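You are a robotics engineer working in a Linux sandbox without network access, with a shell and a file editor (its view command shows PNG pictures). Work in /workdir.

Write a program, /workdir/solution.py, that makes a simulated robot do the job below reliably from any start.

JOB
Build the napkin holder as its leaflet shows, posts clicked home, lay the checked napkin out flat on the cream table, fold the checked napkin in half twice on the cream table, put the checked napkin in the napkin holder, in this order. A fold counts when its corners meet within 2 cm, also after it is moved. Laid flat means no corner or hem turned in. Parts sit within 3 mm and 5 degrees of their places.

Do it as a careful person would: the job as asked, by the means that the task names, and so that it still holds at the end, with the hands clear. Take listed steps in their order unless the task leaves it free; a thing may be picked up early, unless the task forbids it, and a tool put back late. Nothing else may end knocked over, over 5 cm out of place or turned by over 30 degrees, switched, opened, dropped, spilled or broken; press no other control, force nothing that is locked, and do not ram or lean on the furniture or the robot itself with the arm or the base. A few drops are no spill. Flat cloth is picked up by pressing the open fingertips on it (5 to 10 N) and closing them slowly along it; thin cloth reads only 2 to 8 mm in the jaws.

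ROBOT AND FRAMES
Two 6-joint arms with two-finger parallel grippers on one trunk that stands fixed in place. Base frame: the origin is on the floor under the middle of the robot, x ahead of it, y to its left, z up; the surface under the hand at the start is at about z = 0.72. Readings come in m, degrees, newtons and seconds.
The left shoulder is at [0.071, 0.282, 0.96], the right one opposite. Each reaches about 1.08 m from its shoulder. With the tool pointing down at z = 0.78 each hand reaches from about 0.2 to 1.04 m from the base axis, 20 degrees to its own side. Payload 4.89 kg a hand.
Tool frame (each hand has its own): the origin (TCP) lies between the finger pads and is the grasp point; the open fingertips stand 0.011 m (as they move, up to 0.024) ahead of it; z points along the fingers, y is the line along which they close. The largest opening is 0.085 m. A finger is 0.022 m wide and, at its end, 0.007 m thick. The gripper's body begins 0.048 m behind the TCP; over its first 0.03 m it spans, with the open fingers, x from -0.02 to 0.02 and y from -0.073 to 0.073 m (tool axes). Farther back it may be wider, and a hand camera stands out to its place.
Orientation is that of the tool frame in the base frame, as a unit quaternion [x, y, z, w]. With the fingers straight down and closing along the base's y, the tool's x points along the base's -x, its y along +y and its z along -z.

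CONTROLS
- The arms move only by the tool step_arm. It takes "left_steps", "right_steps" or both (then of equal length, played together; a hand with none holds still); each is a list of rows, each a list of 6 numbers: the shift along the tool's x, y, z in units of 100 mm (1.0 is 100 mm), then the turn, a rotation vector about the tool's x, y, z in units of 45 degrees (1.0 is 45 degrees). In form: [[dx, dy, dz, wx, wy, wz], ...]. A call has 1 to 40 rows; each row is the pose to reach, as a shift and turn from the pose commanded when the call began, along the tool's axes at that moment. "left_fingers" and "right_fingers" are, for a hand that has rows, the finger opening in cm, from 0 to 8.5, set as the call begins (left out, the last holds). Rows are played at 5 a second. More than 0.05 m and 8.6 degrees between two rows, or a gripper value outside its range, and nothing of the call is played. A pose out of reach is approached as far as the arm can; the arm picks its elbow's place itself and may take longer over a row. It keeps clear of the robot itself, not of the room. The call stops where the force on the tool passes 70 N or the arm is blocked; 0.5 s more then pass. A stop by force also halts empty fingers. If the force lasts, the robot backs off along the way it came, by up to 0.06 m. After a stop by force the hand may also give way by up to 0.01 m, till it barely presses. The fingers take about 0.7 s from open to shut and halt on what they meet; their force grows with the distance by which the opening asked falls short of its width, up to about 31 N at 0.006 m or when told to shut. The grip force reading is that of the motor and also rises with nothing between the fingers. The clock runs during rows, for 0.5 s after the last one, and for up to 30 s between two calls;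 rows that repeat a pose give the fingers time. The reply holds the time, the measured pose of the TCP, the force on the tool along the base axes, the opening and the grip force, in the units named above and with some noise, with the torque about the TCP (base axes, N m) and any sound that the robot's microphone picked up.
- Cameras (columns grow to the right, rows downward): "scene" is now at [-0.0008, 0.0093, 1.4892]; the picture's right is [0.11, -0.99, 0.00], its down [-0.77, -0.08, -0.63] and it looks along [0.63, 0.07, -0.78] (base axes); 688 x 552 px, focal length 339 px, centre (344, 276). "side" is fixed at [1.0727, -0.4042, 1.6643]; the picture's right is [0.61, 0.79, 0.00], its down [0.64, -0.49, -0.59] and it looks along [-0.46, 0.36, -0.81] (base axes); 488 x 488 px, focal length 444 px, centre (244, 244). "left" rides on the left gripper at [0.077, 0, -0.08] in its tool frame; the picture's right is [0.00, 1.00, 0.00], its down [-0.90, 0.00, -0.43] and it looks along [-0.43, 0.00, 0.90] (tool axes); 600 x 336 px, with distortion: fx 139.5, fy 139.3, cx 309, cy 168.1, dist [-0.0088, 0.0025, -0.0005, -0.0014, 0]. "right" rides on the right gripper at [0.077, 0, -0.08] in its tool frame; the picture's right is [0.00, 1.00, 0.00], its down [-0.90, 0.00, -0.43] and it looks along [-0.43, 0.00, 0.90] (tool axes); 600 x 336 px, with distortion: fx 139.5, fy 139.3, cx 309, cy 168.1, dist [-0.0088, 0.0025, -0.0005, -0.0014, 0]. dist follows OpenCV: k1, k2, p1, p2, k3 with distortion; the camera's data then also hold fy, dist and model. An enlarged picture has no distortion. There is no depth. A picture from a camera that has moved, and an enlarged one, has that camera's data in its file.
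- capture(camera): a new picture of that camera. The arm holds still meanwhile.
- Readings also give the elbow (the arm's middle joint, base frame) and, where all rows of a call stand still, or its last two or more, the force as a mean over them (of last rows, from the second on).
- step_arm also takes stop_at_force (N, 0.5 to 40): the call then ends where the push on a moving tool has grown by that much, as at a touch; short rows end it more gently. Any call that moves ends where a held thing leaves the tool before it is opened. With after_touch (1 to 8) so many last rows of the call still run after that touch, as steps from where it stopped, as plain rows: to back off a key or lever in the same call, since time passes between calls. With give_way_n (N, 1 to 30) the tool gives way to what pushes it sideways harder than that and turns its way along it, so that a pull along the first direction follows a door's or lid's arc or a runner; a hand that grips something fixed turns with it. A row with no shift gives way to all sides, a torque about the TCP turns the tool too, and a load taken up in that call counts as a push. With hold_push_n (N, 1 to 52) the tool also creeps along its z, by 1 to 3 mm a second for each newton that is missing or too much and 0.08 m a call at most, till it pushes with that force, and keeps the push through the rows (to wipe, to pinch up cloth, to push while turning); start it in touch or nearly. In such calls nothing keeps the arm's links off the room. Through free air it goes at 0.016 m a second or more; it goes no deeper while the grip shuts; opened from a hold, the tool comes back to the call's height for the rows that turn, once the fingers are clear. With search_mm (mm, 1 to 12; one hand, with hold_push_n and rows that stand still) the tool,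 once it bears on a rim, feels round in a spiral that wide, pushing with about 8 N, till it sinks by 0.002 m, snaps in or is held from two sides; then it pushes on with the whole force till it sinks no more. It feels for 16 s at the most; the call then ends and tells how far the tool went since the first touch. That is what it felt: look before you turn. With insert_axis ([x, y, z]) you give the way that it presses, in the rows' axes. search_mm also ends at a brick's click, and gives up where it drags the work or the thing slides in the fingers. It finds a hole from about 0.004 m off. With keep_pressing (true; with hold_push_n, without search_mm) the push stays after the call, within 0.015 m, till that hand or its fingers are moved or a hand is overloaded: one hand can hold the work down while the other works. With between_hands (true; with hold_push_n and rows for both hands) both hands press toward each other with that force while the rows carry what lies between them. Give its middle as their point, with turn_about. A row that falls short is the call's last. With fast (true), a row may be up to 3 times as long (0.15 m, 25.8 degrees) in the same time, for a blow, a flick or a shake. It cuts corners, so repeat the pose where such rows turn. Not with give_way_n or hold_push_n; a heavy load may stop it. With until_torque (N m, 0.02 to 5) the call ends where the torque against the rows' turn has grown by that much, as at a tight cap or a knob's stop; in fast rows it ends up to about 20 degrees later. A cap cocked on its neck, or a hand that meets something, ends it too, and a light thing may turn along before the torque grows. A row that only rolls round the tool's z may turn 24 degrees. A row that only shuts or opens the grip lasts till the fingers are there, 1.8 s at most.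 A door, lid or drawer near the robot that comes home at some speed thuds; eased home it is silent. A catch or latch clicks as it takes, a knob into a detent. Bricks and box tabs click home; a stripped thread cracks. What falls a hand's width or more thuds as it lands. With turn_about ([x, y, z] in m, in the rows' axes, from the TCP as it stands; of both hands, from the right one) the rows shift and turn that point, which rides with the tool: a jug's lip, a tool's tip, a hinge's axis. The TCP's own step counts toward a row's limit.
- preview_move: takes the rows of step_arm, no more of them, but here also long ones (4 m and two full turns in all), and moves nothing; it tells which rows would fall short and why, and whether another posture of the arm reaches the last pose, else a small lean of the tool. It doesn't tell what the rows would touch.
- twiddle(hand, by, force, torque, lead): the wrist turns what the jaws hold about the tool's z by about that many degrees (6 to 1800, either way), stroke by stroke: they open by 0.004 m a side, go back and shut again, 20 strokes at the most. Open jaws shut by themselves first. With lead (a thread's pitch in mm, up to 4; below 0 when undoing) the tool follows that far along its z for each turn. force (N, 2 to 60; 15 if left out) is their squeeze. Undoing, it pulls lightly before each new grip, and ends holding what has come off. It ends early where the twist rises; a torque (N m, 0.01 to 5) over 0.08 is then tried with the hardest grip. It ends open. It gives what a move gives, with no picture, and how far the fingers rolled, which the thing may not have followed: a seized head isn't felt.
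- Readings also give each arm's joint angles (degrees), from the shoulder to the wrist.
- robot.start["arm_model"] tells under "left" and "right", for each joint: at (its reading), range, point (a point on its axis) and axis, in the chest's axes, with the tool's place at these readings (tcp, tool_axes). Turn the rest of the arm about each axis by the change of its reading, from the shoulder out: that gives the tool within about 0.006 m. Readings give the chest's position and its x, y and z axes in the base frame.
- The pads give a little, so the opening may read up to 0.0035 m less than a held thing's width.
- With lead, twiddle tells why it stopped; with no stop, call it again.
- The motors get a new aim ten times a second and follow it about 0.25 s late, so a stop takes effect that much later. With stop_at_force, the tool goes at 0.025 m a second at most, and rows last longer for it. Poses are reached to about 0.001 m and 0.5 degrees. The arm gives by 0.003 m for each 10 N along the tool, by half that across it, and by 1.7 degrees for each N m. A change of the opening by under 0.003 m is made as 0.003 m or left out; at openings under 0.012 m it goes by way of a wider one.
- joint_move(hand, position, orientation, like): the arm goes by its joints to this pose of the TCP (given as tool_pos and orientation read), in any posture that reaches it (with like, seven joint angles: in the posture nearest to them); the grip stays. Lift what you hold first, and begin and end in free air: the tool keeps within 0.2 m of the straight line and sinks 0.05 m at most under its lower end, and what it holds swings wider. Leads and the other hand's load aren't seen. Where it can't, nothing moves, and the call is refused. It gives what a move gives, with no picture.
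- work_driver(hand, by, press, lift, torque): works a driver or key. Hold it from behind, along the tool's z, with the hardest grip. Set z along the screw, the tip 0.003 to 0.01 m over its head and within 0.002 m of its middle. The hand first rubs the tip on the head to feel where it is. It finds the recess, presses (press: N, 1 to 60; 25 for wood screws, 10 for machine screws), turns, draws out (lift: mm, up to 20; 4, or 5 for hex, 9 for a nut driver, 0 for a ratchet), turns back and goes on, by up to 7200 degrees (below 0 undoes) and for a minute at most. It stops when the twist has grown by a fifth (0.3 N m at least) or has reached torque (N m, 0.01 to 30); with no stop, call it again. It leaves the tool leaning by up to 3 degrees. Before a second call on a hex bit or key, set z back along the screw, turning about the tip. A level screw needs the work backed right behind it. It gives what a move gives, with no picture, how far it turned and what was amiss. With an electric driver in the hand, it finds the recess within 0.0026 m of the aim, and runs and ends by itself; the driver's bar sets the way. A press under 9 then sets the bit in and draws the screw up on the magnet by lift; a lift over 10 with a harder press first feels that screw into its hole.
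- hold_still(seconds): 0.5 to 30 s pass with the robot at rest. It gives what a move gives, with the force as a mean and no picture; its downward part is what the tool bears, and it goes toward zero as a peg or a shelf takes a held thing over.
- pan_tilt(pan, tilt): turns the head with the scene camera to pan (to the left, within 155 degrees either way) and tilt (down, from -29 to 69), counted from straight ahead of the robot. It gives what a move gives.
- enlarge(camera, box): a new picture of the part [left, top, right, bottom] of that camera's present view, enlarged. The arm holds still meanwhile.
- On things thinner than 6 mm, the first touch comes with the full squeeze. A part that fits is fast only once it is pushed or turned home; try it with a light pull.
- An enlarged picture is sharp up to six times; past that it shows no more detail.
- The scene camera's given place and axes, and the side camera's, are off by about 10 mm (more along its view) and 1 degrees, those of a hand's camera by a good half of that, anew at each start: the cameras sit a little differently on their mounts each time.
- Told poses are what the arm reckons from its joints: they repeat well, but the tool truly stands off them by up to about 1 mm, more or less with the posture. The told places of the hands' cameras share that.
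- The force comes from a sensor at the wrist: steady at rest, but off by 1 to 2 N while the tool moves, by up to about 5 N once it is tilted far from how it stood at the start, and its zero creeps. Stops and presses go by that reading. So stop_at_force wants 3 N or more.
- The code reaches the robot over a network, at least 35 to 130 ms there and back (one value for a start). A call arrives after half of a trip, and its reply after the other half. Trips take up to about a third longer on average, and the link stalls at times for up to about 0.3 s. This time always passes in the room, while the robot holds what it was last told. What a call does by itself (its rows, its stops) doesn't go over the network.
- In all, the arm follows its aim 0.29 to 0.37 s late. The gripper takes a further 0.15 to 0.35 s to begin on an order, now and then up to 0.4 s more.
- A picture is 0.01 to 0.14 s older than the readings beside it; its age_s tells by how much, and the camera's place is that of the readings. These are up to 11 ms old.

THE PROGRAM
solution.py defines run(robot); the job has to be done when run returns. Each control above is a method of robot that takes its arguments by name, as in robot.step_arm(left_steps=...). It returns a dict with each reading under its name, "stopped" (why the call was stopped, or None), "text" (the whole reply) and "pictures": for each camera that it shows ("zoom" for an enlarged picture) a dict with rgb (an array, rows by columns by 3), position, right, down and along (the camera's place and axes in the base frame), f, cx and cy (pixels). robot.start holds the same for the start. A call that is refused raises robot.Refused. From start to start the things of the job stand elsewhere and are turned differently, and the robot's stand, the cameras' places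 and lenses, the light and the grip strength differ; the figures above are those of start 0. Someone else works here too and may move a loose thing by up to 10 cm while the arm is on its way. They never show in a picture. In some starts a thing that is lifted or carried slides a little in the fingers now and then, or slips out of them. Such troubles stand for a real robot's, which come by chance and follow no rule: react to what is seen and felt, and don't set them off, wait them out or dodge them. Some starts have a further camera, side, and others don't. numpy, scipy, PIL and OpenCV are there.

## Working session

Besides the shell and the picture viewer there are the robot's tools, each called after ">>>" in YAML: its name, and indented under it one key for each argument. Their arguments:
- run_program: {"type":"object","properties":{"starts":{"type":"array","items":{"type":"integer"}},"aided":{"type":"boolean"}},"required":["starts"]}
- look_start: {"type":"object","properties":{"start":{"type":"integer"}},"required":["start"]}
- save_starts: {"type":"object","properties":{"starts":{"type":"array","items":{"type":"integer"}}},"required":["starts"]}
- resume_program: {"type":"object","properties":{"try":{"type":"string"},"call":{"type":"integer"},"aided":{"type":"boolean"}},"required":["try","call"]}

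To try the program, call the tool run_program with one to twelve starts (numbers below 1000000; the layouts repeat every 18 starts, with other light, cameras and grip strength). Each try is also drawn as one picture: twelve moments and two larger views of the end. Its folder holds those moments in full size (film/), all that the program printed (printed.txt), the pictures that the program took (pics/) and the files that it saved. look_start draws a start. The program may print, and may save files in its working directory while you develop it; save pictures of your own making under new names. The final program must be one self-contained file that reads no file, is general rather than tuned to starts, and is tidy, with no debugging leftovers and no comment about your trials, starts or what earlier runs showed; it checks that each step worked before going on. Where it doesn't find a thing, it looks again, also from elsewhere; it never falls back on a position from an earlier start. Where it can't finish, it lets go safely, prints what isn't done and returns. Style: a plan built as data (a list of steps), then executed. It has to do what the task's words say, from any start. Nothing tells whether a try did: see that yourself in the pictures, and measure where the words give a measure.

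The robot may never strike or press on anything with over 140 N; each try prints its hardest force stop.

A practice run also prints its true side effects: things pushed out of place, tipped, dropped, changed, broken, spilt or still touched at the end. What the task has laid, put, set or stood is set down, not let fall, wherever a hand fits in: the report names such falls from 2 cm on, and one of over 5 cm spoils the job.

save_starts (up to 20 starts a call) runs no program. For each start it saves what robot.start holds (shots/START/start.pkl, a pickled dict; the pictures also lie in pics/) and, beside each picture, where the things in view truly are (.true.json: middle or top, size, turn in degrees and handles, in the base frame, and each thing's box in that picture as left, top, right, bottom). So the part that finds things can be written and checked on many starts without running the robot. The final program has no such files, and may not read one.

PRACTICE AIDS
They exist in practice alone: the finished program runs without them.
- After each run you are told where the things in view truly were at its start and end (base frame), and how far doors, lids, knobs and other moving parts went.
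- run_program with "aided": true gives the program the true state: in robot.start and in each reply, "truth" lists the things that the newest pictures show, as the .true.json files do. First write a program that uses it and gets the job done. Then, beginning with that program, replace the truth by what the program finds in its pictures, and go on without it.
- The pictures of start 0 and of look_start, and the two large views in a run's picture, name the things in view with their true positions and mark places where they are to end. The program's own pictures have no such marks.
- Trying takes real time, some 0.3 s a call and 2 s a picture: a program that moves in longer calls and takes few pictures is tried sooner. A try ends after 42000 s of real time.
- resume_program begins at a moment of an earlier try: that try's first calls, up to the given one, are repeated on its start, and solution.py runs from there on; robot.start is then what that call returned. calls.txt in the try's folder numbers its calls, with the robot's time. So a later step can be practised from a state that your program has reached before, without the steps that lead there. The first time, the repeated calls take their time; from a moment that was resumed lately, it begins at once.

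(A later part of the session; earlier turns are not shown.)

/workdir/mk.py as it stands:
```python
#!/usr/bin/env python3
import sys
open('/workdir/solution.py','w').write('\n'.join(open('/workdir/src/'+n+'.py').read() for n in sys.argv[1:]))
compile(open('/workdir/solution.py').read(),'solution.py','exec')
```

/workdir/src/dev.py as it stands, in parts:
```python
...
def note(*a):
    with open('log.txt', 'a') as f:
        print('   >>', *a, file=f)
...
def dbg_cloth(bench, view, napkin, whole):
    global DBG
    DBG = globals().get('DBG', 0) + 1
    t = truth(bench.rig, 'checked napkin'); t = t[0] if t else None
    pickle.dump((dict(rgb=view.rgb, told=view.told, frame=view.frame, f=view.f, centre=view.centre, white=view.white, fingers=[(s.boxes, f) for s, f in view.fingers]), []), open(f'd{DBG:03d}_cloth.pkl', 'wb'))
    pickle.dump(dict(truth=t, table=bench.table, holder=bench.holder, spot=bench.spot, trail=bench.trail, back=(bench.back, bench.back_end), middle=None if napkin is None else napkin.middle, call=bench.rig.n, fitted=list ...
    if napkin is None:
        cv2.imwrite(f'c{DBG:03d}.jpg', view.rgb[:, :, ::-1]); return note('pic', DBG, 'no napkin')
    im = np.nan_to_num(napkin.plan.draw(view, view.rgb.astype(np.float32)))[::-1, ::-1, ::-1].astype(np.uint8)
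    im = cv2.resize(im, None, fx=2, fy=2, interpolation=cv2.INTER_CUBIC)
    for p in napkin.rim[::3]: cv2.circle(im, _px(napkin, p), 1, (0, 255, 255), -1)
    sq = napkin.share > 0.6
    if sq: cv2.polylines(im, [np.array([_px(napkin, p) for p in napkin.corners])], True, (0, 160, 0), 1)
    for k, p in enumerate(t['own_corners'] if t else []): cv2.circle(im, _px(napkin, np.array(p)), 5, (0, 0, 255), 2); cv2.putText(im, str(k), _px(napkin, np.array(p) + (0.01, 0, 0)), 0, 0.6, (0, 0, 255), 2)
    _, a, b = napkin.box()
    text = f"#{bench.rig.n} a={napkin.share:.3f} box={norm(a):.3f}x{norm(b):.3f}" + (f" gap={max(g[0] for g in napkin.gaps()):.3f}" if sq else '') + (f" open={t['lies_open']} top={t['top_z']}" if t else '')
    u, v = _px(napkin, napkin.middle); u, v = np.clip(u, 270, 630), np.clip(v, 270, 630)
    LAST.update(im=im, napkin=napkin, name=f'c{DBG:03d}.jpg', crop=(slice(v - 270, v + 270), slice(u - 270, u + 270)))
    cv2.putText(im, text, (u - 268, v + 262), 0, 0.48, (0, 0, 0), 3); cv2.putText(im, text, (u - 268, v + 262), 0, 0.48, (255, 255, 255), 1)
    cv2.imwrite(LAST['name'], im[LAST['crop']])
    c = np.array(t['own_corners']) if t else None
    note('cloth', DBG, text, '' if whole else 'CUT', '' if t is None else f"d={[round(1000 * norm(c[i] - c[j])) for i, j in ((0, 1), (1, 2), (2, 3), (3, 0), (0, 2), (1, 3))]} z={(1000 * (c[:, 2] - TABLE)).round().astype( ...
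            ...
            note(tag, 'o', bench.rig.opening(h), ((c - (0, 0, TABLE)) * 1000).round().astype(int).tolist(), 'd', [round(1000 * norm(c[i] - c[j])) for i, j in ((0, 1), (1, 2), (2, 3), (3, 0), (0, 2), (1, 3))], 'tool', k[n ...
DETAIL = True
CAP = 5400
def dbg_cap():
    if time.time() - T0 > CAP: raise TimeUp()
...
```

```bash
cd /workdir; cat src/hands.py src/outline.py
```

```text
# ---------------------------------------------------------------- hands on cloth

PUSH, STILL = 6, np.zeros(3)
# Two fingertips, `bite` apart along `across`, stand about `point`; the hand moves by `drag` while they work.
Hold = collections.namedtuple("Hold", "point across drag bite")


def look_down(bench, middle, distance, half=None):
    """A picture from as straight above the place as either hand's camera can get."""
    options, blocks = [], bench.blocks()
    for hand, yaw, lean in itertools.product(HANDS, (0, 90, -90, 170, -170), range(0, 60, 10)):
        root = bench.rig.arms[hand].root
        axes = turn(direction(heading(middle - root) - 90), lean) @ facing(yaw)
        tool = bench.eyes[hand].aim(middle, distance, axes, 0.07)
        if bench.room(hand, tool, 0.085, blocks) > 0.02:
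            options.append((lean + abs(yaw) / 40 + 3 * norm(middle - root), hand, tool))
    if not options:
        raise Trouble("no camera gets over that place")
    _, hand, tool = min(options, key=lambda option: option[0])
    bench.take_over(hand)
    bench.travel(hand, tool, fingers=0.085)
    return bench.eyes[hand].look(None if half is None else area(middle, half, 0))


def on_holder(bench, points, margin=0.0):
    return np.abs(apply(np.linalg.inv(bench.holder), points)[..., :2]).max(-1) < SLAB.half[0] + margin


def ground(bench, point):
    """The point on what bears the cloth there: the holder's plate or the table."""
    return at_height(point, PLATE_TOP if on_holder(bench, point) else TABLE)


def see_napkin(bench):
    """The napkin's outline; where it is not all in view, the camera follows it or searches."""
    places = [bench.spot + LEFT * y for y in (0, 0.3, -0.3, -0.6)]
    middle = places[1] if bench.napkin is None else bench.napkin
    distance, half = (0.42, 0.15) if len(bench.hems) == 2 else (0.46, 0.255)

    def allowed(points):
        hidden = (points[..., 0] > bench.back + 0.01) & (points[..., 1] < bench.back_end - 0.03)
        return (inside(bench.table, points) > -0.02) & ~hidden

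    for _ in range(7):
        view = look_down(bench, middle, distance, half)
        napkin, whole = trace(view, ground(bench, middle), allowed)
        dbg_cloth(bench, view, napkin, whole)
        if whole and norm(napkin.middle - middle) < 0.12:
            bench.napkin = at_height(napkin.middle, TABLE)
            return napkin
        if napkin is None and not places:
            break
        middle = places.pop(0) if napkin is None else at_height(napkin.middle, TABLE)
        distance = min(distance + 0.04, 0.56)
        half = 0.55 * distance
    raise Trouble("the napkin does not show")


def leaning(way, degrees):
    """The turn that swings the fingertips back against that way."""
    return turn(direction(heading(way) + 90), degrees)


def fingertips(bench, hand):
    return apply(bench.rig.tool(hand), UP * tip_reach(bench.rig.opening(hand)))


def present(bench, hands):
    return {hand: bench.rig.tool(hand) for hand in hands}


def raised(tools, height):
    return {hand: shifted(tool, UP * height) for hand, tool in tools.items()}


def dragged(tools, holds):
    return {hand: shifted(tool, holds[hand].drag) for hand, tool in tools.items()}


def reaching(bench, hand, point, axes, most=60):
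    """Like touching, with the tool swung out of these axes as little as the arm needs, by `most` degrees at most."""
    arm, tools = bench.rig.arms[hand], []
    pivot = direction(heading(point - arm.root) - 90)
    for swing in (swing for swing in (0, 10, -10, 20, -20, 30, 40, 50, 60) if swing <= most):
        tools.append(touching(point, turn(pivot, swing) @ axes))
        if arm.margin(tools[-1]) > 10:
            return tools[-1]
    return max(tools, key=arm.margin)


def contacts(bench, hand, hold):
    """The poses, cheapest first with their cost, that put both fingertips down for that hold."""
    found, arm, blocks = [], bench.rig.arms[hand], bench.blocks()[1:]
    for side, tilt in itertools.product((90, -90), (0, 8, -8, 15, -15, 28, -28, 40, -40)):
        axes = facing(heading(hold.across) + side, tilt)
        tool = touching(ground(bench, hold.point - axes[:, 0] * 0.011 * np.sign(tilt)), axes, hold.bite)
        room = min(bench.room(hand, shifted(tool, shift + UP * 0.005), max(hold.bite, 0.06), blocks)
                   for shift in (STILL, hold.drag * 1.3, UP * 0.1))
        if room > 0.002:
            found.append((abs(tilt) / 20 + (arm.yaw(tool) / 250) ** 2 + max(0, 12 - arm.margin(tool)) / 8 + 20 * max(0, 0.02 - room), tool))
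    return sorted(found, key=lambda contact: contact[0])


def takes(bench, holds, gap=0.012):
    """The cheapest ways, as (cost, tools), in which one hand or both can take their holds and stay that far apart."""
    found = {}
    choices = itertools.product(*(contacts(bench, hand, hold)[:14] for hand, hold in holds.items()))
    for cost, choice in sorted(((sum(cost for cost, _ in choice), choice) for choice in choices), key=lambda item: item[0]):
        tools = {hand: tool for hand, (_, tool) in zip(holds, choice)}
        sides = tuple(tool[:3, 1] @ holds[hand].across > 0 for hand, tool in tools.items())
        if sides not in found and (len(tools) == 1 or min(apart(bench, tools), apart(bench, dragged(tools, holds))) > gap):
            found[sides] = cost, tools
    return list(found.values())


def either_hand(first, second):
    """The ways to share two holds between the hands without crossing the arms much."""
    return [dict(zip(HANDS, pair)) for pair in ((first, second), (second, first)) if unit(pair[0].point - pair[1].point)[1] > -0.28]


def shared_out(bench, holds):
    """Deals the holds out in turns, to both hands at once where they stay well apart, as (tools, holds)."""
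    while holds:
        first, holds = holds[0], holds[1:]
        shares = [{hand: first} for hand in HANDS] + [pair for hold in holds for pair in either_hand(first, hold)]
        turns = [(cost + (len(share) == 1) * (0.8 + 0.5 * all(tool[2, 3] > TABLE + 0.2 for tool in present(bench, share).values())),
                  tools, share) for share in shares for cost, tools in takes(bench, share, 0.05)[:1]]
        if turns:
            _, tools, share = min(turns, key=lambda option: option[0])
            holds = [hold for hold in holds if not any(hold is taken for taken in share.values())]
            yield tools, share


def passes(bench, start, stops, blocks):
    """Can the hands go on from the start through the stops, each a pose by hand, without winding a wrist round?"""
    arms, legs = bench.rig.arms, []
    for stop in stops:
        for hand, tool in stop.items():
            if arms[hand].margin(tool) < 6 or abs(arms[hand].yaw(tool) - arms[hand].yaw(start[hand])) > 100:
                return False
            if bench.room(hand, tool, 0.02, blocks[1:] if apply(tool, UP * TIP)[2] < TABLE + 0.02 else blocks) < 0.001:
                return False
            legs.append((hand, start[hand], tool))
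        if len(stop) == 2 and apart(bench, stop) < 0.004:
            return False
        start = stop
    return all(bench.room(hand, arms[hand].line(begin, end)[0](0.5), 0.02, blocks[1:]) > 0 for hand, begin, end in legs)


def held_line(tools):
    """The middle, on the table, between the shut fingertips, and the way from there to those of the first hand."""
    tips = [at_height(apply(tool, UP * TIP), TABLE) for tool in tools.values()]
    return (tips[0] + tips[-1]) / 2, (tips[0] - tips[-1]) / 2


def swung(bench, tools, place, spin, way=AHEAD, lean=0.0, spread=0.0, slack=20):
    """The hands moved as one to that place: turned about the vertical by `spin`, leaned, and each by `spread` farther
    from the other. Where an arm needs it, its hand swings out of that lean by up to `slack`."""
    half = held_line(tools)[1]
    half = turn(UP, spin) @ (half + unit(half) * spread)
    return {hand: reaching(bench, hand, place + half * SIDES[hand], leaning(way, lean) @ turn(UP, spin) @ tool[:3, :3], slack)
            for hand, tool in tools.items()}


def move_hands(bench, stops, speed, **options):
    """Move through the stops, each a tool pose by hand."""
    return bench.rig.follow({hand: [stop[hand] for stop in stops] for hand in stops[0]}, speed=speed, **options)


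def glide(bench, stops, speed, **options):
    """Move through the stops and make sure that the hands arrive."""
    reply = move_hands(bench, stops, speed, **options)
    if reply["stopped"] or any(norm(bench.rig.place(hand) - tool[:3, 3]) > 0.01 for hand, tool in stops[-1].items()):
        raise Trouble(f"the hands did not get there: {reply['stopped']}")


def hover(bench, tools, holds):
    """Bring one hand or both to 0.1 m over these poses; two hands come in together, each from its own side."""
    rig, blocks, above = bench.rig, bench.blocks(), raised(tools, 0.1)
    if len(tools) == 1:
        hand, = tools
        bench.take_over(hand)
        return bench.travel(hand, above[hand], fingers=holds[hand].bite)
    for hand in sorted(HANDS, key=lambda hand: SIDES[hand] * rig.place(hand)[1]):
        aside = (shifted(above[hand], (LEFT * SIDES[hand] + UP / 3) * y) for y in (0.12, 0.08, 0.04))
        bench.travel(hand, next((tool for tool in aside if bench.room(hand, tool, 0.06, blocks) > 0.005), above[hand]),
                     fingers=holds[hand].bite)
    glide(bench, [above], 0.15)


def check_unmoved(bench, hand, napkin):
    """Make sure, from close by, that the napkin still lies as it was seen."""
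    view, rim = bench.eyes[hand].look(napkin.rim), napkin.rim[::5]
    rim = rim[np.linalg.norm(rim - fingertips(bench, hand), axis=1) < 0.22]
    inward = np.array([unit(napkin.middle - point) for point in rim])
    within, beyond = blueness(view, rim + inward * 0.018), blueness(view, rim - inward * 0.022)
    wrong = np.sum(within < 0.1) + np.sum(beyond > 0.35)
    note('unmoved', wrong, np.isfinite(within).sum())
    if wrong > 0.25 * np.isfinite(within).sum() + 2:
        raise Trouble("the napkin is no longer where it was")


def press_on(bench, tools, push, ends=None):
    """Lower the fingertips from above these poses, on a slant if to other ends, till they press on the cloth."""
    glide(bench, [raised(tools, 0.025)], 0.12)
    move_hands(bench, [raised(ends or tools, 0.002)], 0.025, stop_at_force=6)
    bench.rig.stay(list(tools), 4, hold_push_n=push)


def holding(bench, hand):
    return 0.0002 < bench.rig.opening(hand) < 0.018


def pinch(bench, tools, holds, push):
    """Pinch the cloth up."""
    rig = bench.rig
    press_on(bench, tools, push)
    longest, bench.pinches = max(norm(hold.drag) for hold in holds.values()), list(tools)
    if move_hands(bench, [dragged(present(bench, tools), holds)], max(longest / 4, 0.001),
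                  rest=1 if longest else 4, fingers=0.008, hold_push_n=push)["stopped"]:
        raise Trouble("the fingers met something hard while they shut")
    # The fingers shut tight only once they no longer bear hard on the table.
    rig.follow({hand: [shifted(rig.tool(hand), UP * 0.00065 * max(rig.force(hand)[2] - 1.5, push - 2))] for hand in tools},
               rest=4, fingers=0)
    note('pinch', [(rig.opening(hand), rig.state[hand + '_gripper_force']) for hand in tools])
    if not all(holding(bench, hand) for hand in tools):
        raise Trouble("the fingers did not catch the cloth")


def release(bench, opening, stops):
    """Open the fingers and draw them off the cloth through the stops."""
    bench.rig.stay(bench.pinches, 4, fingers=opening)
    bench.pinches = []
    move_hands(bench, stops, 0.1)


def carry(bench, stops, speed, **options):
    """Move the cloth through the stops."""
    glide(bench, stops, speed, **options)
    if not all(holding(bench, hand) for hand in stops[0]):
        raise Trouble("the cloth has slipped from the fingers")


def draw_taut(bench, most):
    """Move the hands apart, each by `most` at most, till the cloth pulls; tells how far each is to stay out."""
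    before = held_line(present(bench, HANDS))[1]
    bench.rig.follow({hand: [shifted(bench.rig.tool(hand), unit(before) * side * most)] for hand, side in SIDES.items()},
                     speed=0.025, stop_at_force=3)
    after = held_line(present(bench, HANDS))[1]
    note('span', round(2 * norm(before), 3), round(2 * norm(after), 3))
    return max(0.0, norm(after) - norm(before) - 0.003)


def part_hands(bench):
    """Where the arms lie close together, draw each hand back to its own side."""
    rig = bench.rig
    if apart(bench, present(bench, HANDS)) < 0.08:
        back = {hand: unit(at_height(rig.arms[hand].root - rig.place(hand), 0)) * 0.06 for hand in HANDS}
        rig.follow({hand: [shifted(rig.tool(hand), back[hand] + LEFT * side * 0.08)] for hand, side in SIDES.items()}, speed=0.15)


def draw_back(bench, hands):
    for hand in hands:
        if bench.rig.place(hand)[2] < TABLE + 0.15:
            bench.rig.nudge(hand, UP * 0.04 - bench.rig.tool(hand)[:3, 2] * 0.04, speed=0.1)
    part_hands(bench)
    for hand in hands:
        bench.park(hand)


def lay_down(bench, hands):
    """Let the cloth that hangs from these hands sink onto the free spot."""
    tools = present(bench, hands)
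    middle, half = held_line(tools)
    height = max(0.25, max(fingertips(bench, hand)[2] for hand in hands) - TABLE)
    bench.napkin, bench.trail = bench.spot, None
    for place in (middle + UP * height, bench.spot + UP * height, bench.spot + UP * 0.03):
        move_hands(bench, [{hand: reaching(bench, hand, place + half * SIDES[hand], facing(bench.rig.arms[hand].yaw(tool)))
                            for hand, tool in tools.items()}], 0.15)


def free_hands(bench):
    """Lay down whatever cloth the hands still hold, let go and draw the hands back."""
    laden = [hand for hand in bench.pinches if holding(bench, hand)]
    if any(fingertips(bench, hand)[2] > TABLE + 0.06 for hand in laden):
        draw_back(bench, [hand for hand in HANDS if hand not in laden])
        lay_down(bench, laden)
    if bench.pinches:
        release(bench, 0.035, [raised(present(bench, bench.pinches), 0.05)])
    draw_back(bench, HANDS)


# ---------------------------------------------------------------- the napkin's outline

SIDE, CHECK, BLUR = 0.331, 0.083, 0.0035
Tip = collections.namedtuple("Tip", "place out angle")


class Outline:
    """The napkin as it lies, seen from above: `mask` and `stripes` are maps on the plan."""

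    def __init__(self, plan, mask, stripes):
        contours, _ = cv2.findContours(mask.astype(np.uint8), cv2.RETR_EXTERNAL, cv2.CHAIN_APPROX_NONE)
        rim = ndimage.gaussian_filter1d(plan.places(max(contours, key=len)[:, 0, ::-1]), 1.0, axis=0, mode="wrap")
        along = np.cumsum(np.linalg.norm(rim - np.roll(rim, 1, 0), axis=1))
        self.rim = np.column_stack([np.interp(np.arange(along[0], along[-1], 0.002), along, v) for v in rim.T])
        self.plan, self.mask, self.stripes = plan, mask, stripes & mask
        self.middle = plan.places(np.argwhere(mask).mean(0))
        self.share = mask.sum() * plan.cell ** 2 / SIDE ** 2
        self.depths = (ndimage.distance_transform_edt(mask) - ndimage.distance_transform_edt(~mask)) * plan.cell

    def depth(self, points):
        """How far the points lie inside the outline."""
        return ndimage.map_coordinates(self.depths, self.plan.cells(np.atleast_2d(points)).T, order=1, mode="nearest")

    def edge(self, point, way):
        """Where the cloth ends on the way from the point."""
        ray = point + np.outer(np.arange(0, SIDE, 0.001), unit(way))
        return ray[np.argmax(self.depth(ray) < 0)] - unit(way) * BLUR

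    def tip(self, way):
        """The outline's farthest point that way, the way in which it points and its angle."""
        place, cloth = self.rim[np.argmax(self.rim @ way)], self.plan.places(np.argwhere(self.mask))
        near = cloth[np.linalg.norm(cloth - place, axis=1) < 0.06]
        out = unit(place - near.mean(0))
        return Tip(place - out * BLUR, out, len(near) * self.plan.cell ** 2 / (np.pi * 0.06 ** 2) * 360)

    def top_corner(self, tip):
        """The top layer's corner: that tip, unless two stripes that cross one check from it show it to lie farther in."""
        places = Plan(tip.place, 0.07, 0.002, tip.place[2]).grid().reshape(-1, 3)
        places = places[(np.linalg.norm(places - tip.place, axis=1) < 0.07) & (self.depth(places) > -0.018)]
        stripes, run, fits = ndimage.gaussian_filter(self.stripes.astype(float), 1.5), np.arange(0.012, 0.145, 0.004), []
        for angle, skew in itertools.product(range(-27, 28, 3), (-4, -2, 0, 2, 4)):
            a, b = (direction(heading(-tip.out) + angle + side * (45 + skew)) for side in (1, -1))
            lines = places[:, None, None] + np.array([CHECK * a + np.outer(run, b), CHECK * b + np.outer(run, a)])
            found = ndimage.map_coordinates(stripes, np.moveaxis(self.plan.cells(lines), -1, 0), order=1).mean(2)
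            scores = np.sqrt(found.prod(1)) - 2.5 * np.linalg.norm(places - tip.place, axis=1)
            fits.append((scores.max(), Tip(places[scores.argmax()] + unit(a + b) * BLUR, -unit(a + b), 90 + 2 * skew)))
        score, corner = max(fits, key=lambda fit: fit[0])
        return corner if score > 0.3 and norm(corner.place - tip.place) > 0.02 and self.depth(corner.place)[0] > 0.01 else tip

    def band(self, angle):
        """The middle of the napkin along that heading if its hems ran across it, and how well the stripes agree."""
        normal = direction(angle)
        rim = (self.rim - self.middle) @ normal
        stripes = (self.plan.places(np.argwhere(self.stripes)) - self.middle) @ normal
        spare = (SIDE - np.ptp(rim)) / 2
        middles = (rim.max() + rim.min()) / 2 + np.linspace(-1, 1, 41) * max(spare, 0)

        def near(values, line):
            return np.exp(-((values - middles[:, None] - line) / 0.005) ** 2).sum(1)

        scores = sum(near(stripes, k * CHECK) for k in (-1, 0, 1)) + sum(near(rim, k * SIDE / 2) for k in (-1, 1))
        return scores.max() * ramp(spare, -0.02, -0.003), angle, middles[scores.argmax()]

    def corners(self):
        """Where the four corners would be, in turn, if nothing were turned in."""
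        first = max(self.band(angle) for angle in np.arange(0, 180, 1.5))
        first = max(self.band(first[1] + angle) for angle in np.arange(-1, 1.1, 0.5))
        second = max(self.band(first[1] + 90 + angle) for angle in np.arange(-8, 8.1, 0.5))
        normals = np.array([direction(first[1]), direction(second[1]), UP])
        return np.array([self.middle + np.linalg.solve(normals, (first[2] + a * SIDE / 2, second[2] + b * SIDE / 2, 0))
                         for a, b in ((1, 1), (-1, 1), (-1, -1), (1, -1))])

    def gaps(self):
        """Points along the hems' proper places, corners first, as (distance from the cloth, point, way out)."""
        centre, found = self.corners.mean(0), []
        for share, (corner, following) in itertools.product(np.arange(8) / 8, zip(self.corners, np.roll(self.corners, -1, 0))):
            point = corner + share * (following - corner)
            out = unit((corner + following) / 2 - centre) if share else unit(corner - centre)
            nearest = self.rim[np.linalg.norm(self.rim - point, axis=1).argmin()]
            found.append((-self.depth(point)[0], point, unit(out * 0.008 + point - nearest)))
        return found

    @property
    def flat(self):
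        first, second = (unit(self.corners[0] - self.corners[k]) for k in (1, 3))
        return self.share > 0.975 and abs(first @ second) < 0.045 and max(gap for gap, _, _ in self.gaps()) < 0.0085

    def box(self):
        """The middle of the smallest rectangle around the outline and its two sides as vectors, the longer first."""
        corners = self.plan.places(cv2.boxPoints(cv2.minAreaRect(self.plan.cells(self.rim).astype(np.float32))))
        return corners.mean(0), *sorted((corners[1] - corners[0], corners[2] - corners[1]), key=norm, reverse=True)

    def measures(self, length, width, over):
        """Is it a rectangle of that size, larger by `over` at most?"""
        _, long, short = self.box()
        return (all(-0.025 < excess < over for excess in (norm(long) - length, norm(short) - width))
                and self.share * SIDE ** 2 > 0.85 * norm(long) * norm(short))


def blueness(view, points):
    """How much bluer than the table the points look; NaN where they are out of the picture or behind the fingers."""
    red, _, blue = untinted(view)
    rays = (points - view.place) @ view.fingers[0][1][:3, :3]
    return np.where(-rays[..., 0] < 0.65 * rays[..., 2], view.sample(view.project(points), blue - red), np.nan)


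def trace(view, middle, allowed):
    """The outline of the napkin about the middle and at its height, or None, and whether all of it shows. `allowed` tells
    at which points it may lie."""
    plan = Plan(middle, 0.45, 0.002, middle[2] + 0.003)
    places = plan.grid()
    blue, red = blueness(view, places), np.nan_to_num(plan.draw(view, view.logs[..., 0]))
    shown, pale = np.isfinite(blue), red > np.percentile(view.logs[..., 0], 90) - 0.65
    # The stripes are hardly bluer than the plate, but far paler.
    blue = np.where(shown & allowed(places) & (pale | (blue > 0.42)), blue, 0)
    core = ndimage.binary_opening(blue > 0.42, iterations=2)
    labels, count = ndimage.label(ndimage.binary_dilation(core, iterations=5))
    if not count:
        return None, False
    near = labels == 1 + ndimage.sum(core, labels, range(1, count + 1)).argmax()
    mask = ndimage.binary_fill_holes(ndimage.binary_closing(near & (blue > 0.15), iterations=2))
    mask = ndimage.binary_opening(mask)
    if mask.sum() * plan.cell ** 2 < 0.004:
        return None, False
    stripes = cv2.morphologyEx(red, cv2.MORPH_TOPHAT, np.ones((7, 7))) > 0.25
    return Outline(plan, mask, stripes), bool(ndimage.binary_erosion(shown, iterations=3)[mask].all())
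```

```bash
cd /workdir; cat src/fold.py; cat mock.py
```

```text
# ---------------------------------------------------------------- folding the napkin

FIRM, HALF = 14, 0.156
# Stops as (way from the middle of the folded napkin's place, height, share of the lean).
LANDING = ((-0.158, 0.19, 0), (-0.148, 0.15, 0), (-0.053, 0.112, 0), (0.032, 0.028, 0.57), (0.062, 0.008, 1))
LEAVING = ((0.092, 0.028, 0.85), (0.095, 0.12, 0.3))
Fold = collections.namedtuple("Fold", "cost holds tools spin way centre lean")


def line_pinches(bench, ends, acrosses):
    """The ways for both hands to pinch at the two ends of a line, as (cost, holds, tools)."""
    pairs = either_hand(*(Hold(end, across, STILL, 0.06) for end, across in zip(ends, acrosses)))
    return [(cost, holds, tools) for holds in pairs for cost, tools in takes(bench, holds)]


def swinging(bench, tools, place, spin, height, spread=0.0):
    """The stops that carry the hanging napkin to that place and turn it on the way."""
    start = held_line(tools)[0]
    for share in np.linspace(0, 1, 2 + int(abs(spin) / 25))[:-1]:
        yield swung(bench, tools, start + share * (at_height(place, TABLE) - start) + UP * height, share * spin, spread=spread)


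def fold_course(bench, plan, tools, spread=0.0):
    """The stops that hang the halves up, those that draw them onto the table, the front one underneath, and those
    that take the open fingers off them."""
    def along(path):
        return (swung(bench, tools, plan.centre + plan.way * s + UP * z, plan.spin, plan.way, plan.lean * leaned, spread)
                for s, z, leaned in path)

    return swinging(bench, tools, plan.centre + plan.way * LANDING[0][0], plan.spin, 0.18, spread), along(LANDING), along(LEAVING)


def best_fold(bench, starts, width, sequel):
    """The cheapest fold that the arms can do, or None. `starts` holds (cost, holds, tools, front); `sequel` tells the cost
    of the next step for a napkin that was drawn that way onto that place."""
    blocks, plans, known, best = bench.blocks(), [], {}, None
    for angle, x, y in itertools.product(range(0, 360, 30), (0, -0.04, -0.08, 0.05), (0, -0.05, 0.06, 0.12)):
        way, centre = direction(angle), bench.spot + vec(x, y, 0)
        if clearance(bench, rim_of(centre - way * 0.035, way, HALF + 0.08, width), blocks[1:]) > 0.01:
            for (cost, holds, tools, front), lean in itertools.product(starts, (35, 20)):
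                spin = wrap(angle - heading(front))
                if abs(spin) < 115:
                    cost += 2 * norm(centre - bench.spot) + abs(spin) / 200 + abs(wrap(angle, 90)) / 200 + (35 - lean) / 20
                    plans.append(Fold(cost, holds, tools, spin, way, centre, lean))
    for plan in sorted(plans, key=lambda plan: plan.cost):
        if best is not None and plan.cost > best.cost - 0.1:
            break
        key = id(plan.centre)
        if plan.cost + known.get(key, 0) < (best.cost if best else np.inf) and passes(
                bench, plan.tools, itertools.chain(*fold_course(bench, plan, plan.tools)), blocks):
            if key not in known:
                known[key] = sequel(plan.centre, plan.way)
            if plan.cost + known[key] < (best.cost if best else np.inf):
                best = plan._replace(cost=plan.cost + known[key])
    return best


def first_fold(bench, napkin):
    """The plan for the first fold. A corner that curls up could get tucked in if its half landed underneath."""
    starts, curls = [], [max(0, gap - 0.002) for gap, _, _ in napkin.gaps()[:4]]
    for k in range(2):
        a, b, c, d = np.roll(napkin.corners, -k, 0)
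        ends = np.array([a + b, d + c]) / 2
        inward = unit(ends[1] - ends[0]) * 0.03
        front = np.cross(UP, inward) * np.sign(np.cross(UP, inward) @ (b - a))
        risks = max(curls[k + 1], curls[k + 2]), max(curls[k], curls[k - 1])
        for cost, holds, tools in line_pinches(bench, ends + (inward, -inward), (unit(b - a), unit(c - d))):
            starts += [(0.5 * cost + 60 * risk, holds, tools, front * sense) for risk, sense in zip(risks, (1, -1))]

    def sequel(centre, way):
        pinches = line_pinches(bench, centre + np.outer((1, -1), way) * (HALF / 2 - 0.015), [np.cross(UP, way)] * 2)
        return min((cost for cost, _, _ in pinches), default=np.inf) * 0.7

    return best_fold(bench, starts, SIDE, sequel)


def second_fold(bench, napkin):
    middle, long, short = napkin.box()
    ends = np.array([np.mean([napkin.edge(middle + short * k, long * sense) for k in (-0.3, 0.3)], axis=0) for sense in (1, -1)])
    edges = np.array([napkin.edge(ends.mean(0), short * sense) for sense in (1, -1)])
    inward, across = unit(edges[1] - edges[0]) * 0.012, unit(ends[0] - ends[1])
    starts = [(0.7 * cost, holds, tools, np.cross(UP, inward) * sense)
              for cost, holds, tools in line_pinches(bench, edges + (inward, -inward), (across, across)) for sense in (1, -1)]

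    def sequel(centre, way):
        plan = best_stowing(bench, centre + way * HALF / 2, way)
        return np.inf if plan is None else plan.cost

    return best_fold(bench, starts, SIDE / 2, sequel)


def last_fold(bench, napkin):
    """The middle of the napkin's newest fold and the way in which it faces."""
    middle, long, short = napkin.box()
    front = unit(min((long, -long, short, -short), key=lambda side: unit(side) @ bench.hems[-1]))
    return napkin.edge(middle, front), front


def crease(bench, napkin, offsets, bite):
    """Press the newest fold flat at these places along it; the fingertips come down on a slant, so that it falls outward."""
    edge, front = last_fold(bench, napkin)
    along = np.cross(UP, front)
    holds = [Hold(napkin.edge(edge - front * 0.05 + along * offset, front) - front * 0.008, along, front * 0.01, bite) for offset in offsets]
    for tools, share in shared_out(bench, holds):
        dbg_plan('crease', tools)
        hover(bench, tools, share)
        press_on(bench, tools, 8, dragged(tools, share))
        move_hands(bench, [raised(present(bench, tools), 0.08)], 0.12)
        part_hands(bench)
    return see_napkin(bench)


def take_fold(bench, napkin, plan, push):
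    """Pinch the napkin as the plan says; tells the ways in which its open sides will face once it is turned."""
    if plan is None:
        raise Spoilt("the napkin does not lie as it should, or not within reach")
    dbg_plan('fold', plan.tools)
    note('plan', round(plan.cost, 2), 'spin', round(plan.spin), 'way', round(heading(plan.way)), 'push', push)
    hover(bench, plan.tools, plan.holds)
    check_unmoved(bench, next(iter(plan.tools)), napkin)
    pinch(bench, plan.tools, plan.holds, push)
    dbg_hands(bench, 'shut', list(plan.tools))
    hems, bench.hems = [turn(UP, plan.spin) @ hem for hem in bench.hems], []
    return hems


def fold(bench, napkin, plan, push, stretch):
    """Pinch up the middle line, so that the halves hang together, and draw them onto the table."""
    hems, tools = take_fold(bench, napkin, plan, push), present(bench, HANDS)
    carry(bench, [next(fold_course(bench, plan, tools)[0])], 0.12)
    lifting, landing, leaving = map(list, fold_course(bench, plan, tools, draw_taut(bench, stretch) if stretch else 0.0))
    dbg_hands(bench, 'hang', HANDS[:1])
    bench.napkin, bench.trail = plan.centre, -plan.way
    carry(bench, lifting[1:] + landing, 0.1)
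    dbg_hands(bench, 'down', HANDS[:1])
    release(bench, 0.022, leaving)
    bench.hems = hems + [-plan.way]
    part_hands(bench)
    return see_napkin(bench)


def last_seen(bench):
    napkin, bench.seen = bench.seen or see_napkin(bench), None
    return napkin


def halved(bench, napkin):
    return len(bench.hems) == 1 and napkin.measures(SIDE, SIDE / 2, OVER)


def quartered(bench, napkin):
    return len(bench.hems) == 2 and napkin.measures(SIDE / 2, SIDE / 2, OVER)


OVER = 0.04


def fold_once(bench):
    napkin = last_seen(bench)
    napkin = fold(bench, napkin, first_fold(bench, napkin) if napkin.flat else None, PUSH, 0.01)
    bench.seen = crease(bench, napkin, (0.112, -0.112, 0), 0.06)
    if not halved(bench, bench.seen):
        raise Spoilt("the halves do not meet")


def fold_again(bench):
    napkin = last_seen(bench)
    napkin = fold(bench, napkin, second_fold(bench, napkin) if halved(bench, napkin) else None, variant('firm', (14, 24)), 0)
    bench.seen = crease(bench, napkin, (0,), WIDE) if variant('crease2', (True, True, False)) else napkin
    if not quartered(bench, bench.seen):
        raise Spoilt("the quarters do not meet")


# ---------------------------------------------------------------- putting it away

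# Stops as (way from the holder's middle, height, lean).
OVER_WALL = ((-0.165, 0.215, 0), (-0.165, 0.165, 0), (-0.1, 0.15, 10), (-0.04, 0.11, 20))
INTO_HOLDER = ((0.01, 0.06, 20), (0.04, 0.032, 15), (0.055, 0.022, 10))
Stowing = collections.namedtuple("Stowing", "cost holds tools spin way")


def stow_course(bench, plan, tools):
    """The stops that hang the folded napkin up and draw it over the holder's side, which bends its end back."""
    middle = at_height(bench.holder[:3, 3], TABLE)
    yield swung(bench, tools, held_line(tools)[0] + UP * 0.07, 0)
    yield from swinging(bench, tools, middle + plan.way * OVER_WALL[0][0], plan.spin, OVER_WALL[0][1])
    for along, z, lean in OVER_WALL + INTO_HOLDER:
        yield swung(bench, tools, middle + plan.way * along + UP * z, plan.spin, plan.way, lean)


def best_stowing(bench, edge, front):
    """The cheapest way to take the napkin at that place of its last fold, which faces `front`, into the holder."""
    plans, hold, blocks = [], Hold(edge - front * 0.01, front, -front * 0.025, 0.05), bench.blocks()
    for hand, k in itertools.product(HANDS, range(4)):
        way = direction(heading(bench.holder[:3, 0]) + 90 * k)
        # Other things may lie close behind the holder and to its right.
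        spin, crowded = wrap(heading(way) - heading(front)), max(0, way[1], -way[0])
        for cost, tool in contacts(bench, hand, hold)[:4]:
            # The outer finger has to reach down to the table while the inner one stands on the cloth.
            tool = touching(apply(tool, UP * tip_reach(hold.bite)), leaning(front, 3) @ tool[:3, :3], hold.bite)
            plans.append(Stowing(cost + abs(spin) / 400 + crowded, {hand: hold}, {hand: tool}, spin, way))
    return next((plan for plan in sorted(plans, key=lambda plan: plan.cost)
                 if passes(bench, plan.tools, stow_course(bench, plan, dragged(plan.tools, plan.holds)), blocks)), None)


def stowed(bench, napkin):
    return quartered(bench, napkin) and on_holder(bench, napkin.rim, -0.015).all()


def put_away(bench):
    """Take the napkin by its last fold, where all its layers buckle up together, and lay it in the holder."""
    napkin = last_seen(bench)
    check_holder(bench)
    plan = best_stowing(bench, *last_fold(bench, napkin)) if quartered(bench, napkin) else None
    hems, hands = take_fold(bench, napkin, plan, FIRM), list(plan.tools)
    stops = list(stow_course(bench, plan, present(bench, hands)))
    carry(bench, stops[:-len(INTO_HOLDER)], 0.1)
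    dbg_hands(bench, 'hang', hands)
    bench.napkin = at_height(bench.holder[:3, 3], TABLE)
    carry(bench, stops[-len(INTO_HOLDER):], 0.025, stop_at_force=15)
    dbg_hands(bench, 'in', hands)
    release(bench, 0.035, [raised(present(bench, hands), height) for height in (0.04, 0.12)])
    bench.hems = hems
    if not stowed(bench, crease(bench, see_napkin(bench), (0,), 0.03)):
        raise Spoilt("the napkin does not lie neatly in the holder")
    dbg_again()
"""offline kinematic mock of the cloth stage, for all layouts"""
import sys,os,pickle,time,traceback
sys.path.insert(0,'/workdir'); import lib
os.chdir('/workdir/tmp/mock')
g=lib.load('core','eye','fit','find','outline','bench','build','hands','room','flat','fold','dev','main'); globals().update(g); g['DETAIL']=g['AGAIN']=False
BASES={0:(.67,.046),1:(.79,.045),2:(.84,.045),3:(.69,.045),4:(.59,-.355),5:(.74,-.005),6:(.64,-.105),7:(.44,-.105),8:(.69,-.055),9:(.49,.145),10:(.84,-.305),11:(.84,-.205),13:(.89,.045),14:(.59,-.455),15:(.84,-.055),16:(.54,-.005)}
class Robot:
    class Refused(Exception): pass
    def __init__(s,n):
        s.start=pickle.load(open(f'/workdir/shots/{n}/start.pkl','rb')); s.base=vec(*BASES[n],TABLE); s.holder=s.base.copy()
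        s.T={h:pose(s.start[h+'_tool_pos'],Rotation.from_quat(s.start[h+'_orientation']).as_matrix()) for h in HANDS}; s.o={h:.085 for h in HANDS}; s.t=0
        s.mount={h:np.linalg.inv(s.T[h])@camera_frame(s.start['pictures'][h]) for h in HANDS}
        s.cloth=(s.base+(0,.4,0),20,.17,.13,0); s.bad=[]; s.minapart=1
    def reply(s,**k):
        r=dict(t=s.t,text='',stopped=None,**k)
        for h in HANDS: r.update({h+'_tool_pos':s.T[h][:3,3].copy(),h+'_orientation':Rotation.from_matrix(s.T[h][:3,:3]).as_quat(),h+'_opening':s.o[h],h+'_ft_force':[0,0,0],h+'_gripper_force':0})
        return r
    def step_arm(s,**k):
        T0={h:s.T[h].copy() for h in HANDS}; n=max(len(k.get(h+'_steps',[])) for h in HANDS)
        for i in range(n):
            for h in HANDS:
                if h+'_steps' not in k: continue
                r=np.array(k[h+'_steps'][i]); T=T0[h]@pose(r[:3]/10,rotation(r[3:]*np.pi/4)); d,a=gap_between(s.T[h],T)
                if d>.05 or a>8.6: s.bad.append(('row',h,round(d,3),round(a,1)))
                s.T[h]=T; m=s.bench.rig.arms[h].margin(T)
                if m<2: s.bad.append((s.stage,h,T[:3,3].round(2).tolist(),round(m)))
                else:
                    b=hand_balls(round(s.o[h],3)).copy(); b[:,:3]=apply(T,b[:,:3]); rr=room_around(b,s.bench.blocks()[1:])
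                    if rr<0.001: s.bad.append((s.stage,h,'room',T[:3,3].round(2).tolist(),round(rr,3)))
            if all(s.bench.rig.arms[h].solve(s.T[h]) is not None for h in HANDS):
                a=apart(s.bench,s.T)
                if a<0.0: s.bad.append((s.stage,'apart',round(a,3)))
            if k.get('stop_at_force')==3 and 'left_steps' in k and norm((s.T['left']-s.T['right'])[:3,3])>(.39 if s.cloth[3]<.1 else .26): break
        for h in HANDS:
            if h+'_fingers' in k: s.o[h]=max(k[h+'_fingers']/100,.002)
        s.t+=n/5+.6
        return s.reply()
    def enlarge(s,camera,box):
        C=s.T[camera]@s.mount[camera]; l,t,r,b=box; z=min(600/(r-l),332/(b-t)); f=139.5*z; cx=300-((l+r)/2-309)*z; cy=166-((t+b)/2-168)*z
        u,v=np.meshgrid(np.arange(600)+.5,np.arange(332)+.5); d=np.dstack([(u-cx)/f,(v-cy)/f,np.ones_like(u)])@C[:3,:3].T
        P=C[:3,3]+d*((TABLE-C[2,3])/np.minimum(d[...,2],-1e-3))[...,None]; Q=P-s.base
        im=np.zeros((332,600,3))+(90,60,30); im[(Q[...,0]>-.245)&(Q[...,0]<.435)&(Q[...,1]<.66)]=(220,200,170)
        im[(Q[...,0]>.15)&(Q[...,1]<.05)&(Q[...,1]>-.4)]=(200,200,205); im[(abs(Q[...,1]+.77)<.13)&(abs(Q[...,0])<.1)]=(200,60,50)
        im[np.abs(P-s.bench.holder[:3,3])[...,:2].max(-1)<.127]=(80,75,72)
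        c,yaw,a,b,cut=s.cloth; L=(P-c)@turn(UP,yaw); m=(abs(L[...,0])<a/2+.003)&(abs(L[...,1])<b/2+.003)&(L[...,0]+L[...,1]<(a+b)/2+.01-cut)
        im[m]=(70,110,170); im[m&((abs(wrap(L[...,0],.083))<.003)|(abs(wrap(L[...,1],.083))<.003))&(np.abs(L[...,:2]).max(-1)<.162)&(np.abs(L[...,:2]).min(-1)<.12)]=(205,200,215)
        return s.reply(pictures={'zoom':dict(rgb=im.astype(np.uint8),position=C[:3,3],right=C[:3,0],down=C[:3,1],along=C[:3,2],f=f,cx=cx,cy=cy)})
def test(n):
    r=Robot(n); b=r.bench=Bench(r); B=r.base; open('log.txt','w'); said=[]
    g['note']=lambda *a: said.append(' '.join(map(str,a))) if a[0] in('plan','TROUBLE','sweep','crease') else None
    g['dbg']=g['dbg_cloth']=lambda *a:None
    b.holder=pose(B+UP*.012-AHEAD*(.09 if B[0]>.78 else 0)); b.fitted={s:(POST if s[0]=='post' else SLAT) for s in SEATS}; b.back=B[0]+.147
    b.table=np.array([B+vec(x,y,0) for x,y in((-.245,-1.2),(.32,-1.2),(.32,.66),(-.245,.66))]); b.napkin=r.cloth[0]
    for e in b.eyes.values(): e.white=np.log(vec(232,212,182))-np.log(vec(232,212,182)).mean()
    g['check_holder']=lambda *a:None
    def pull(bench,seat,shift): bench.holder=shifted(bench.holder,shift)
    g['pull_holder']=pull
    def wrapf(name,before,after):
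        o=ORIG.setdefault(name,g[name])
        def w(*a):
            r.stage=name; before(*a); x=o(*a); after(*a); r.stage='after '+name; return x
        g[name]=w
    nop=lambda *a:None; r.k=0; r.next=None
    def sp(bench,nap,plan):
        sh=plan.grasp.shape; plan=plan.landing; w=heading(plan.way); r.k+=sh is SQUARE
        r.cloth=(plan.centre,w,.42,.07,0) if sh is CONE else (plan.centre+plan.way*.1,w-45,.328,.328,.33) if sh is TRIANGLE else (plan.centre,w+2,.328,.328,.1*(r.k==1))
    def fo(bench,nap,plan,*a): r.next=plan and (plan.centre,heading(plan.way),.156,.331 if not bench.hems else .156,0)
    def st(*a): r.next=(at_height(b.holder[:3,3],TABLE),0,.16,.16,0)
    def rel(*a):
        if r.next: r.cloth,r.next=r.next,None
    wrapf('spread_out',nop,sp); wrapf('fold',fo,nop); wrapf('put_away',st,nop); wrapf('release',nop,rel)
    r.stage='start'; t=time.time()
    try:
        for h in HANDS: b.park(h)
        for step in PLAN[9:]: g[step.action.__name__](b,*step.arguments)
        if 'U' in os.environ: r.k=0; g['lay_flat'](b); g['fold_once'](b); r.k=0; g['lay_flat'](b)
        res='ok'
    except Trouble as e: res=f'{step.name}: {e}'
    seen={}
    for x in r.bad: seen.setdefault(x[:3] if x[2]=='room' else x[:2],x)
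    print(n,BASES[n],res,'spot',None if b.spot is None else b.spot[:2].round(2),'holder',b.holder[:2,3].round(2),'t',round(r.t),'cpu',round(time.time()-t),len(r.bad),list(seen.values())[:5],''.join('\n      '+x for x in said[-int(os.environ.get('N',6)):]),flush=True)
ORIG={}
for n in map(int,sys.argv[1:]) if sys.argv[1:] else BASES: test(n)
```

```bash
cd /workdir; python3 - <<'E'
s=open('src/dev.py').read()
s=s.replace("if k not in ('rig', 'eyes', 'fitted', 'loose', 'load')}","if k not in ('rig', 'eyes', 'fitted', 'loose', 'load', 'rounds', 'seen')}")
s=s.replace("DETAIL = True\nCAP = 5400\n","DETAIL = True\n")
s+='''
def _safe(f):
    def g(*a, **k):
        try: return f(*a, **k)
        except Exception as e: note('DEBUGFAIL', f.__name__, repr(e)[:150])
    return g
dbg, dbg_cloth, dbg_plan, dbg_hands, dbg_hang, dbg_round, dbg_map = map(_safe, (dbg, dbg_cloth, dbg_plan, dbg_hands, dbg_hang, dbg_round, dbg_map))
'''
open('src/dev.py','w').write(s)
m=open('mock.py').read()
m=m.replace("    g['dbg']=g['dbg_cloth']=lambda *a:None\n","    if 'D' not in os.environ: g['dbg']=g['dbg_cloth']=lambda *a:None\n").replace("('plan','TROUBLE','sweep','crease')","('plan','TROUBLE','sweep','crease','DEBUGFAIL')")
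open('mock.py','w').write(m)
E
grep -n "^CAP" src/dev.py; ./mkdev.sh; D=1 N=30 python3 mock.py 0 | cut -c1-220; ls tmp/mock | head -8; rm -f tmp/mock/[cd]0*; cat mkdev.sh
```

```text
93:CAP = 5400
0 (0.67, 0.046) ok spot [0.62 0.05] holder [ 0.64 -0.38] t 357 cpu 25 0 [] 
      plan cone 3.97 3.72   b push 6 spin -67 way -90 run 0.09 [0.625 0.046]
      plan tri 1.94 1.9  scrape bb push 6 spin 8 way 0 run 0.09 [0.625 0.046]
      plan sq 1.26 0.74   bd push 3 spin -45 way 90 run 0.09 [0.625 0.116]
      sweep [('l', [0.542, 0.19], 46, 0)]
      sweep [('l', [0.513, 0.169], 67, 0)]
      sweep [('l', [0.561, 0.222], 23, 0)]
      plan sq 0.52 0.16 flip  bb push 6 spin -2 way 90 run 0.09 [0.625 0.046]
      plan 0.72 spin -2 way -90 push 6
      crease [('l', [0.737, -0.024], 90, 0)]
      crease [('l', [0.513, -0.024], 90, 0)]
      crease [('l', [0.625, -0.024], 90, 0)]
      plan 0.59 spin 0 way 0 push 24
      crease [('l', [0.693, 0.046], 0, 0)]
      plan 0.13 spin 0 way 0 push 14
      crease [('r', [0.708, -0.384], 0, 0)]
c001.jpg
c002.jpg
c003.jpg
c004.jpg
c005.jpg
c006.jpg
c007.jpg
c008.jpg
./mk.py core eye fit find outline bench build hands room flat fold dev main
```

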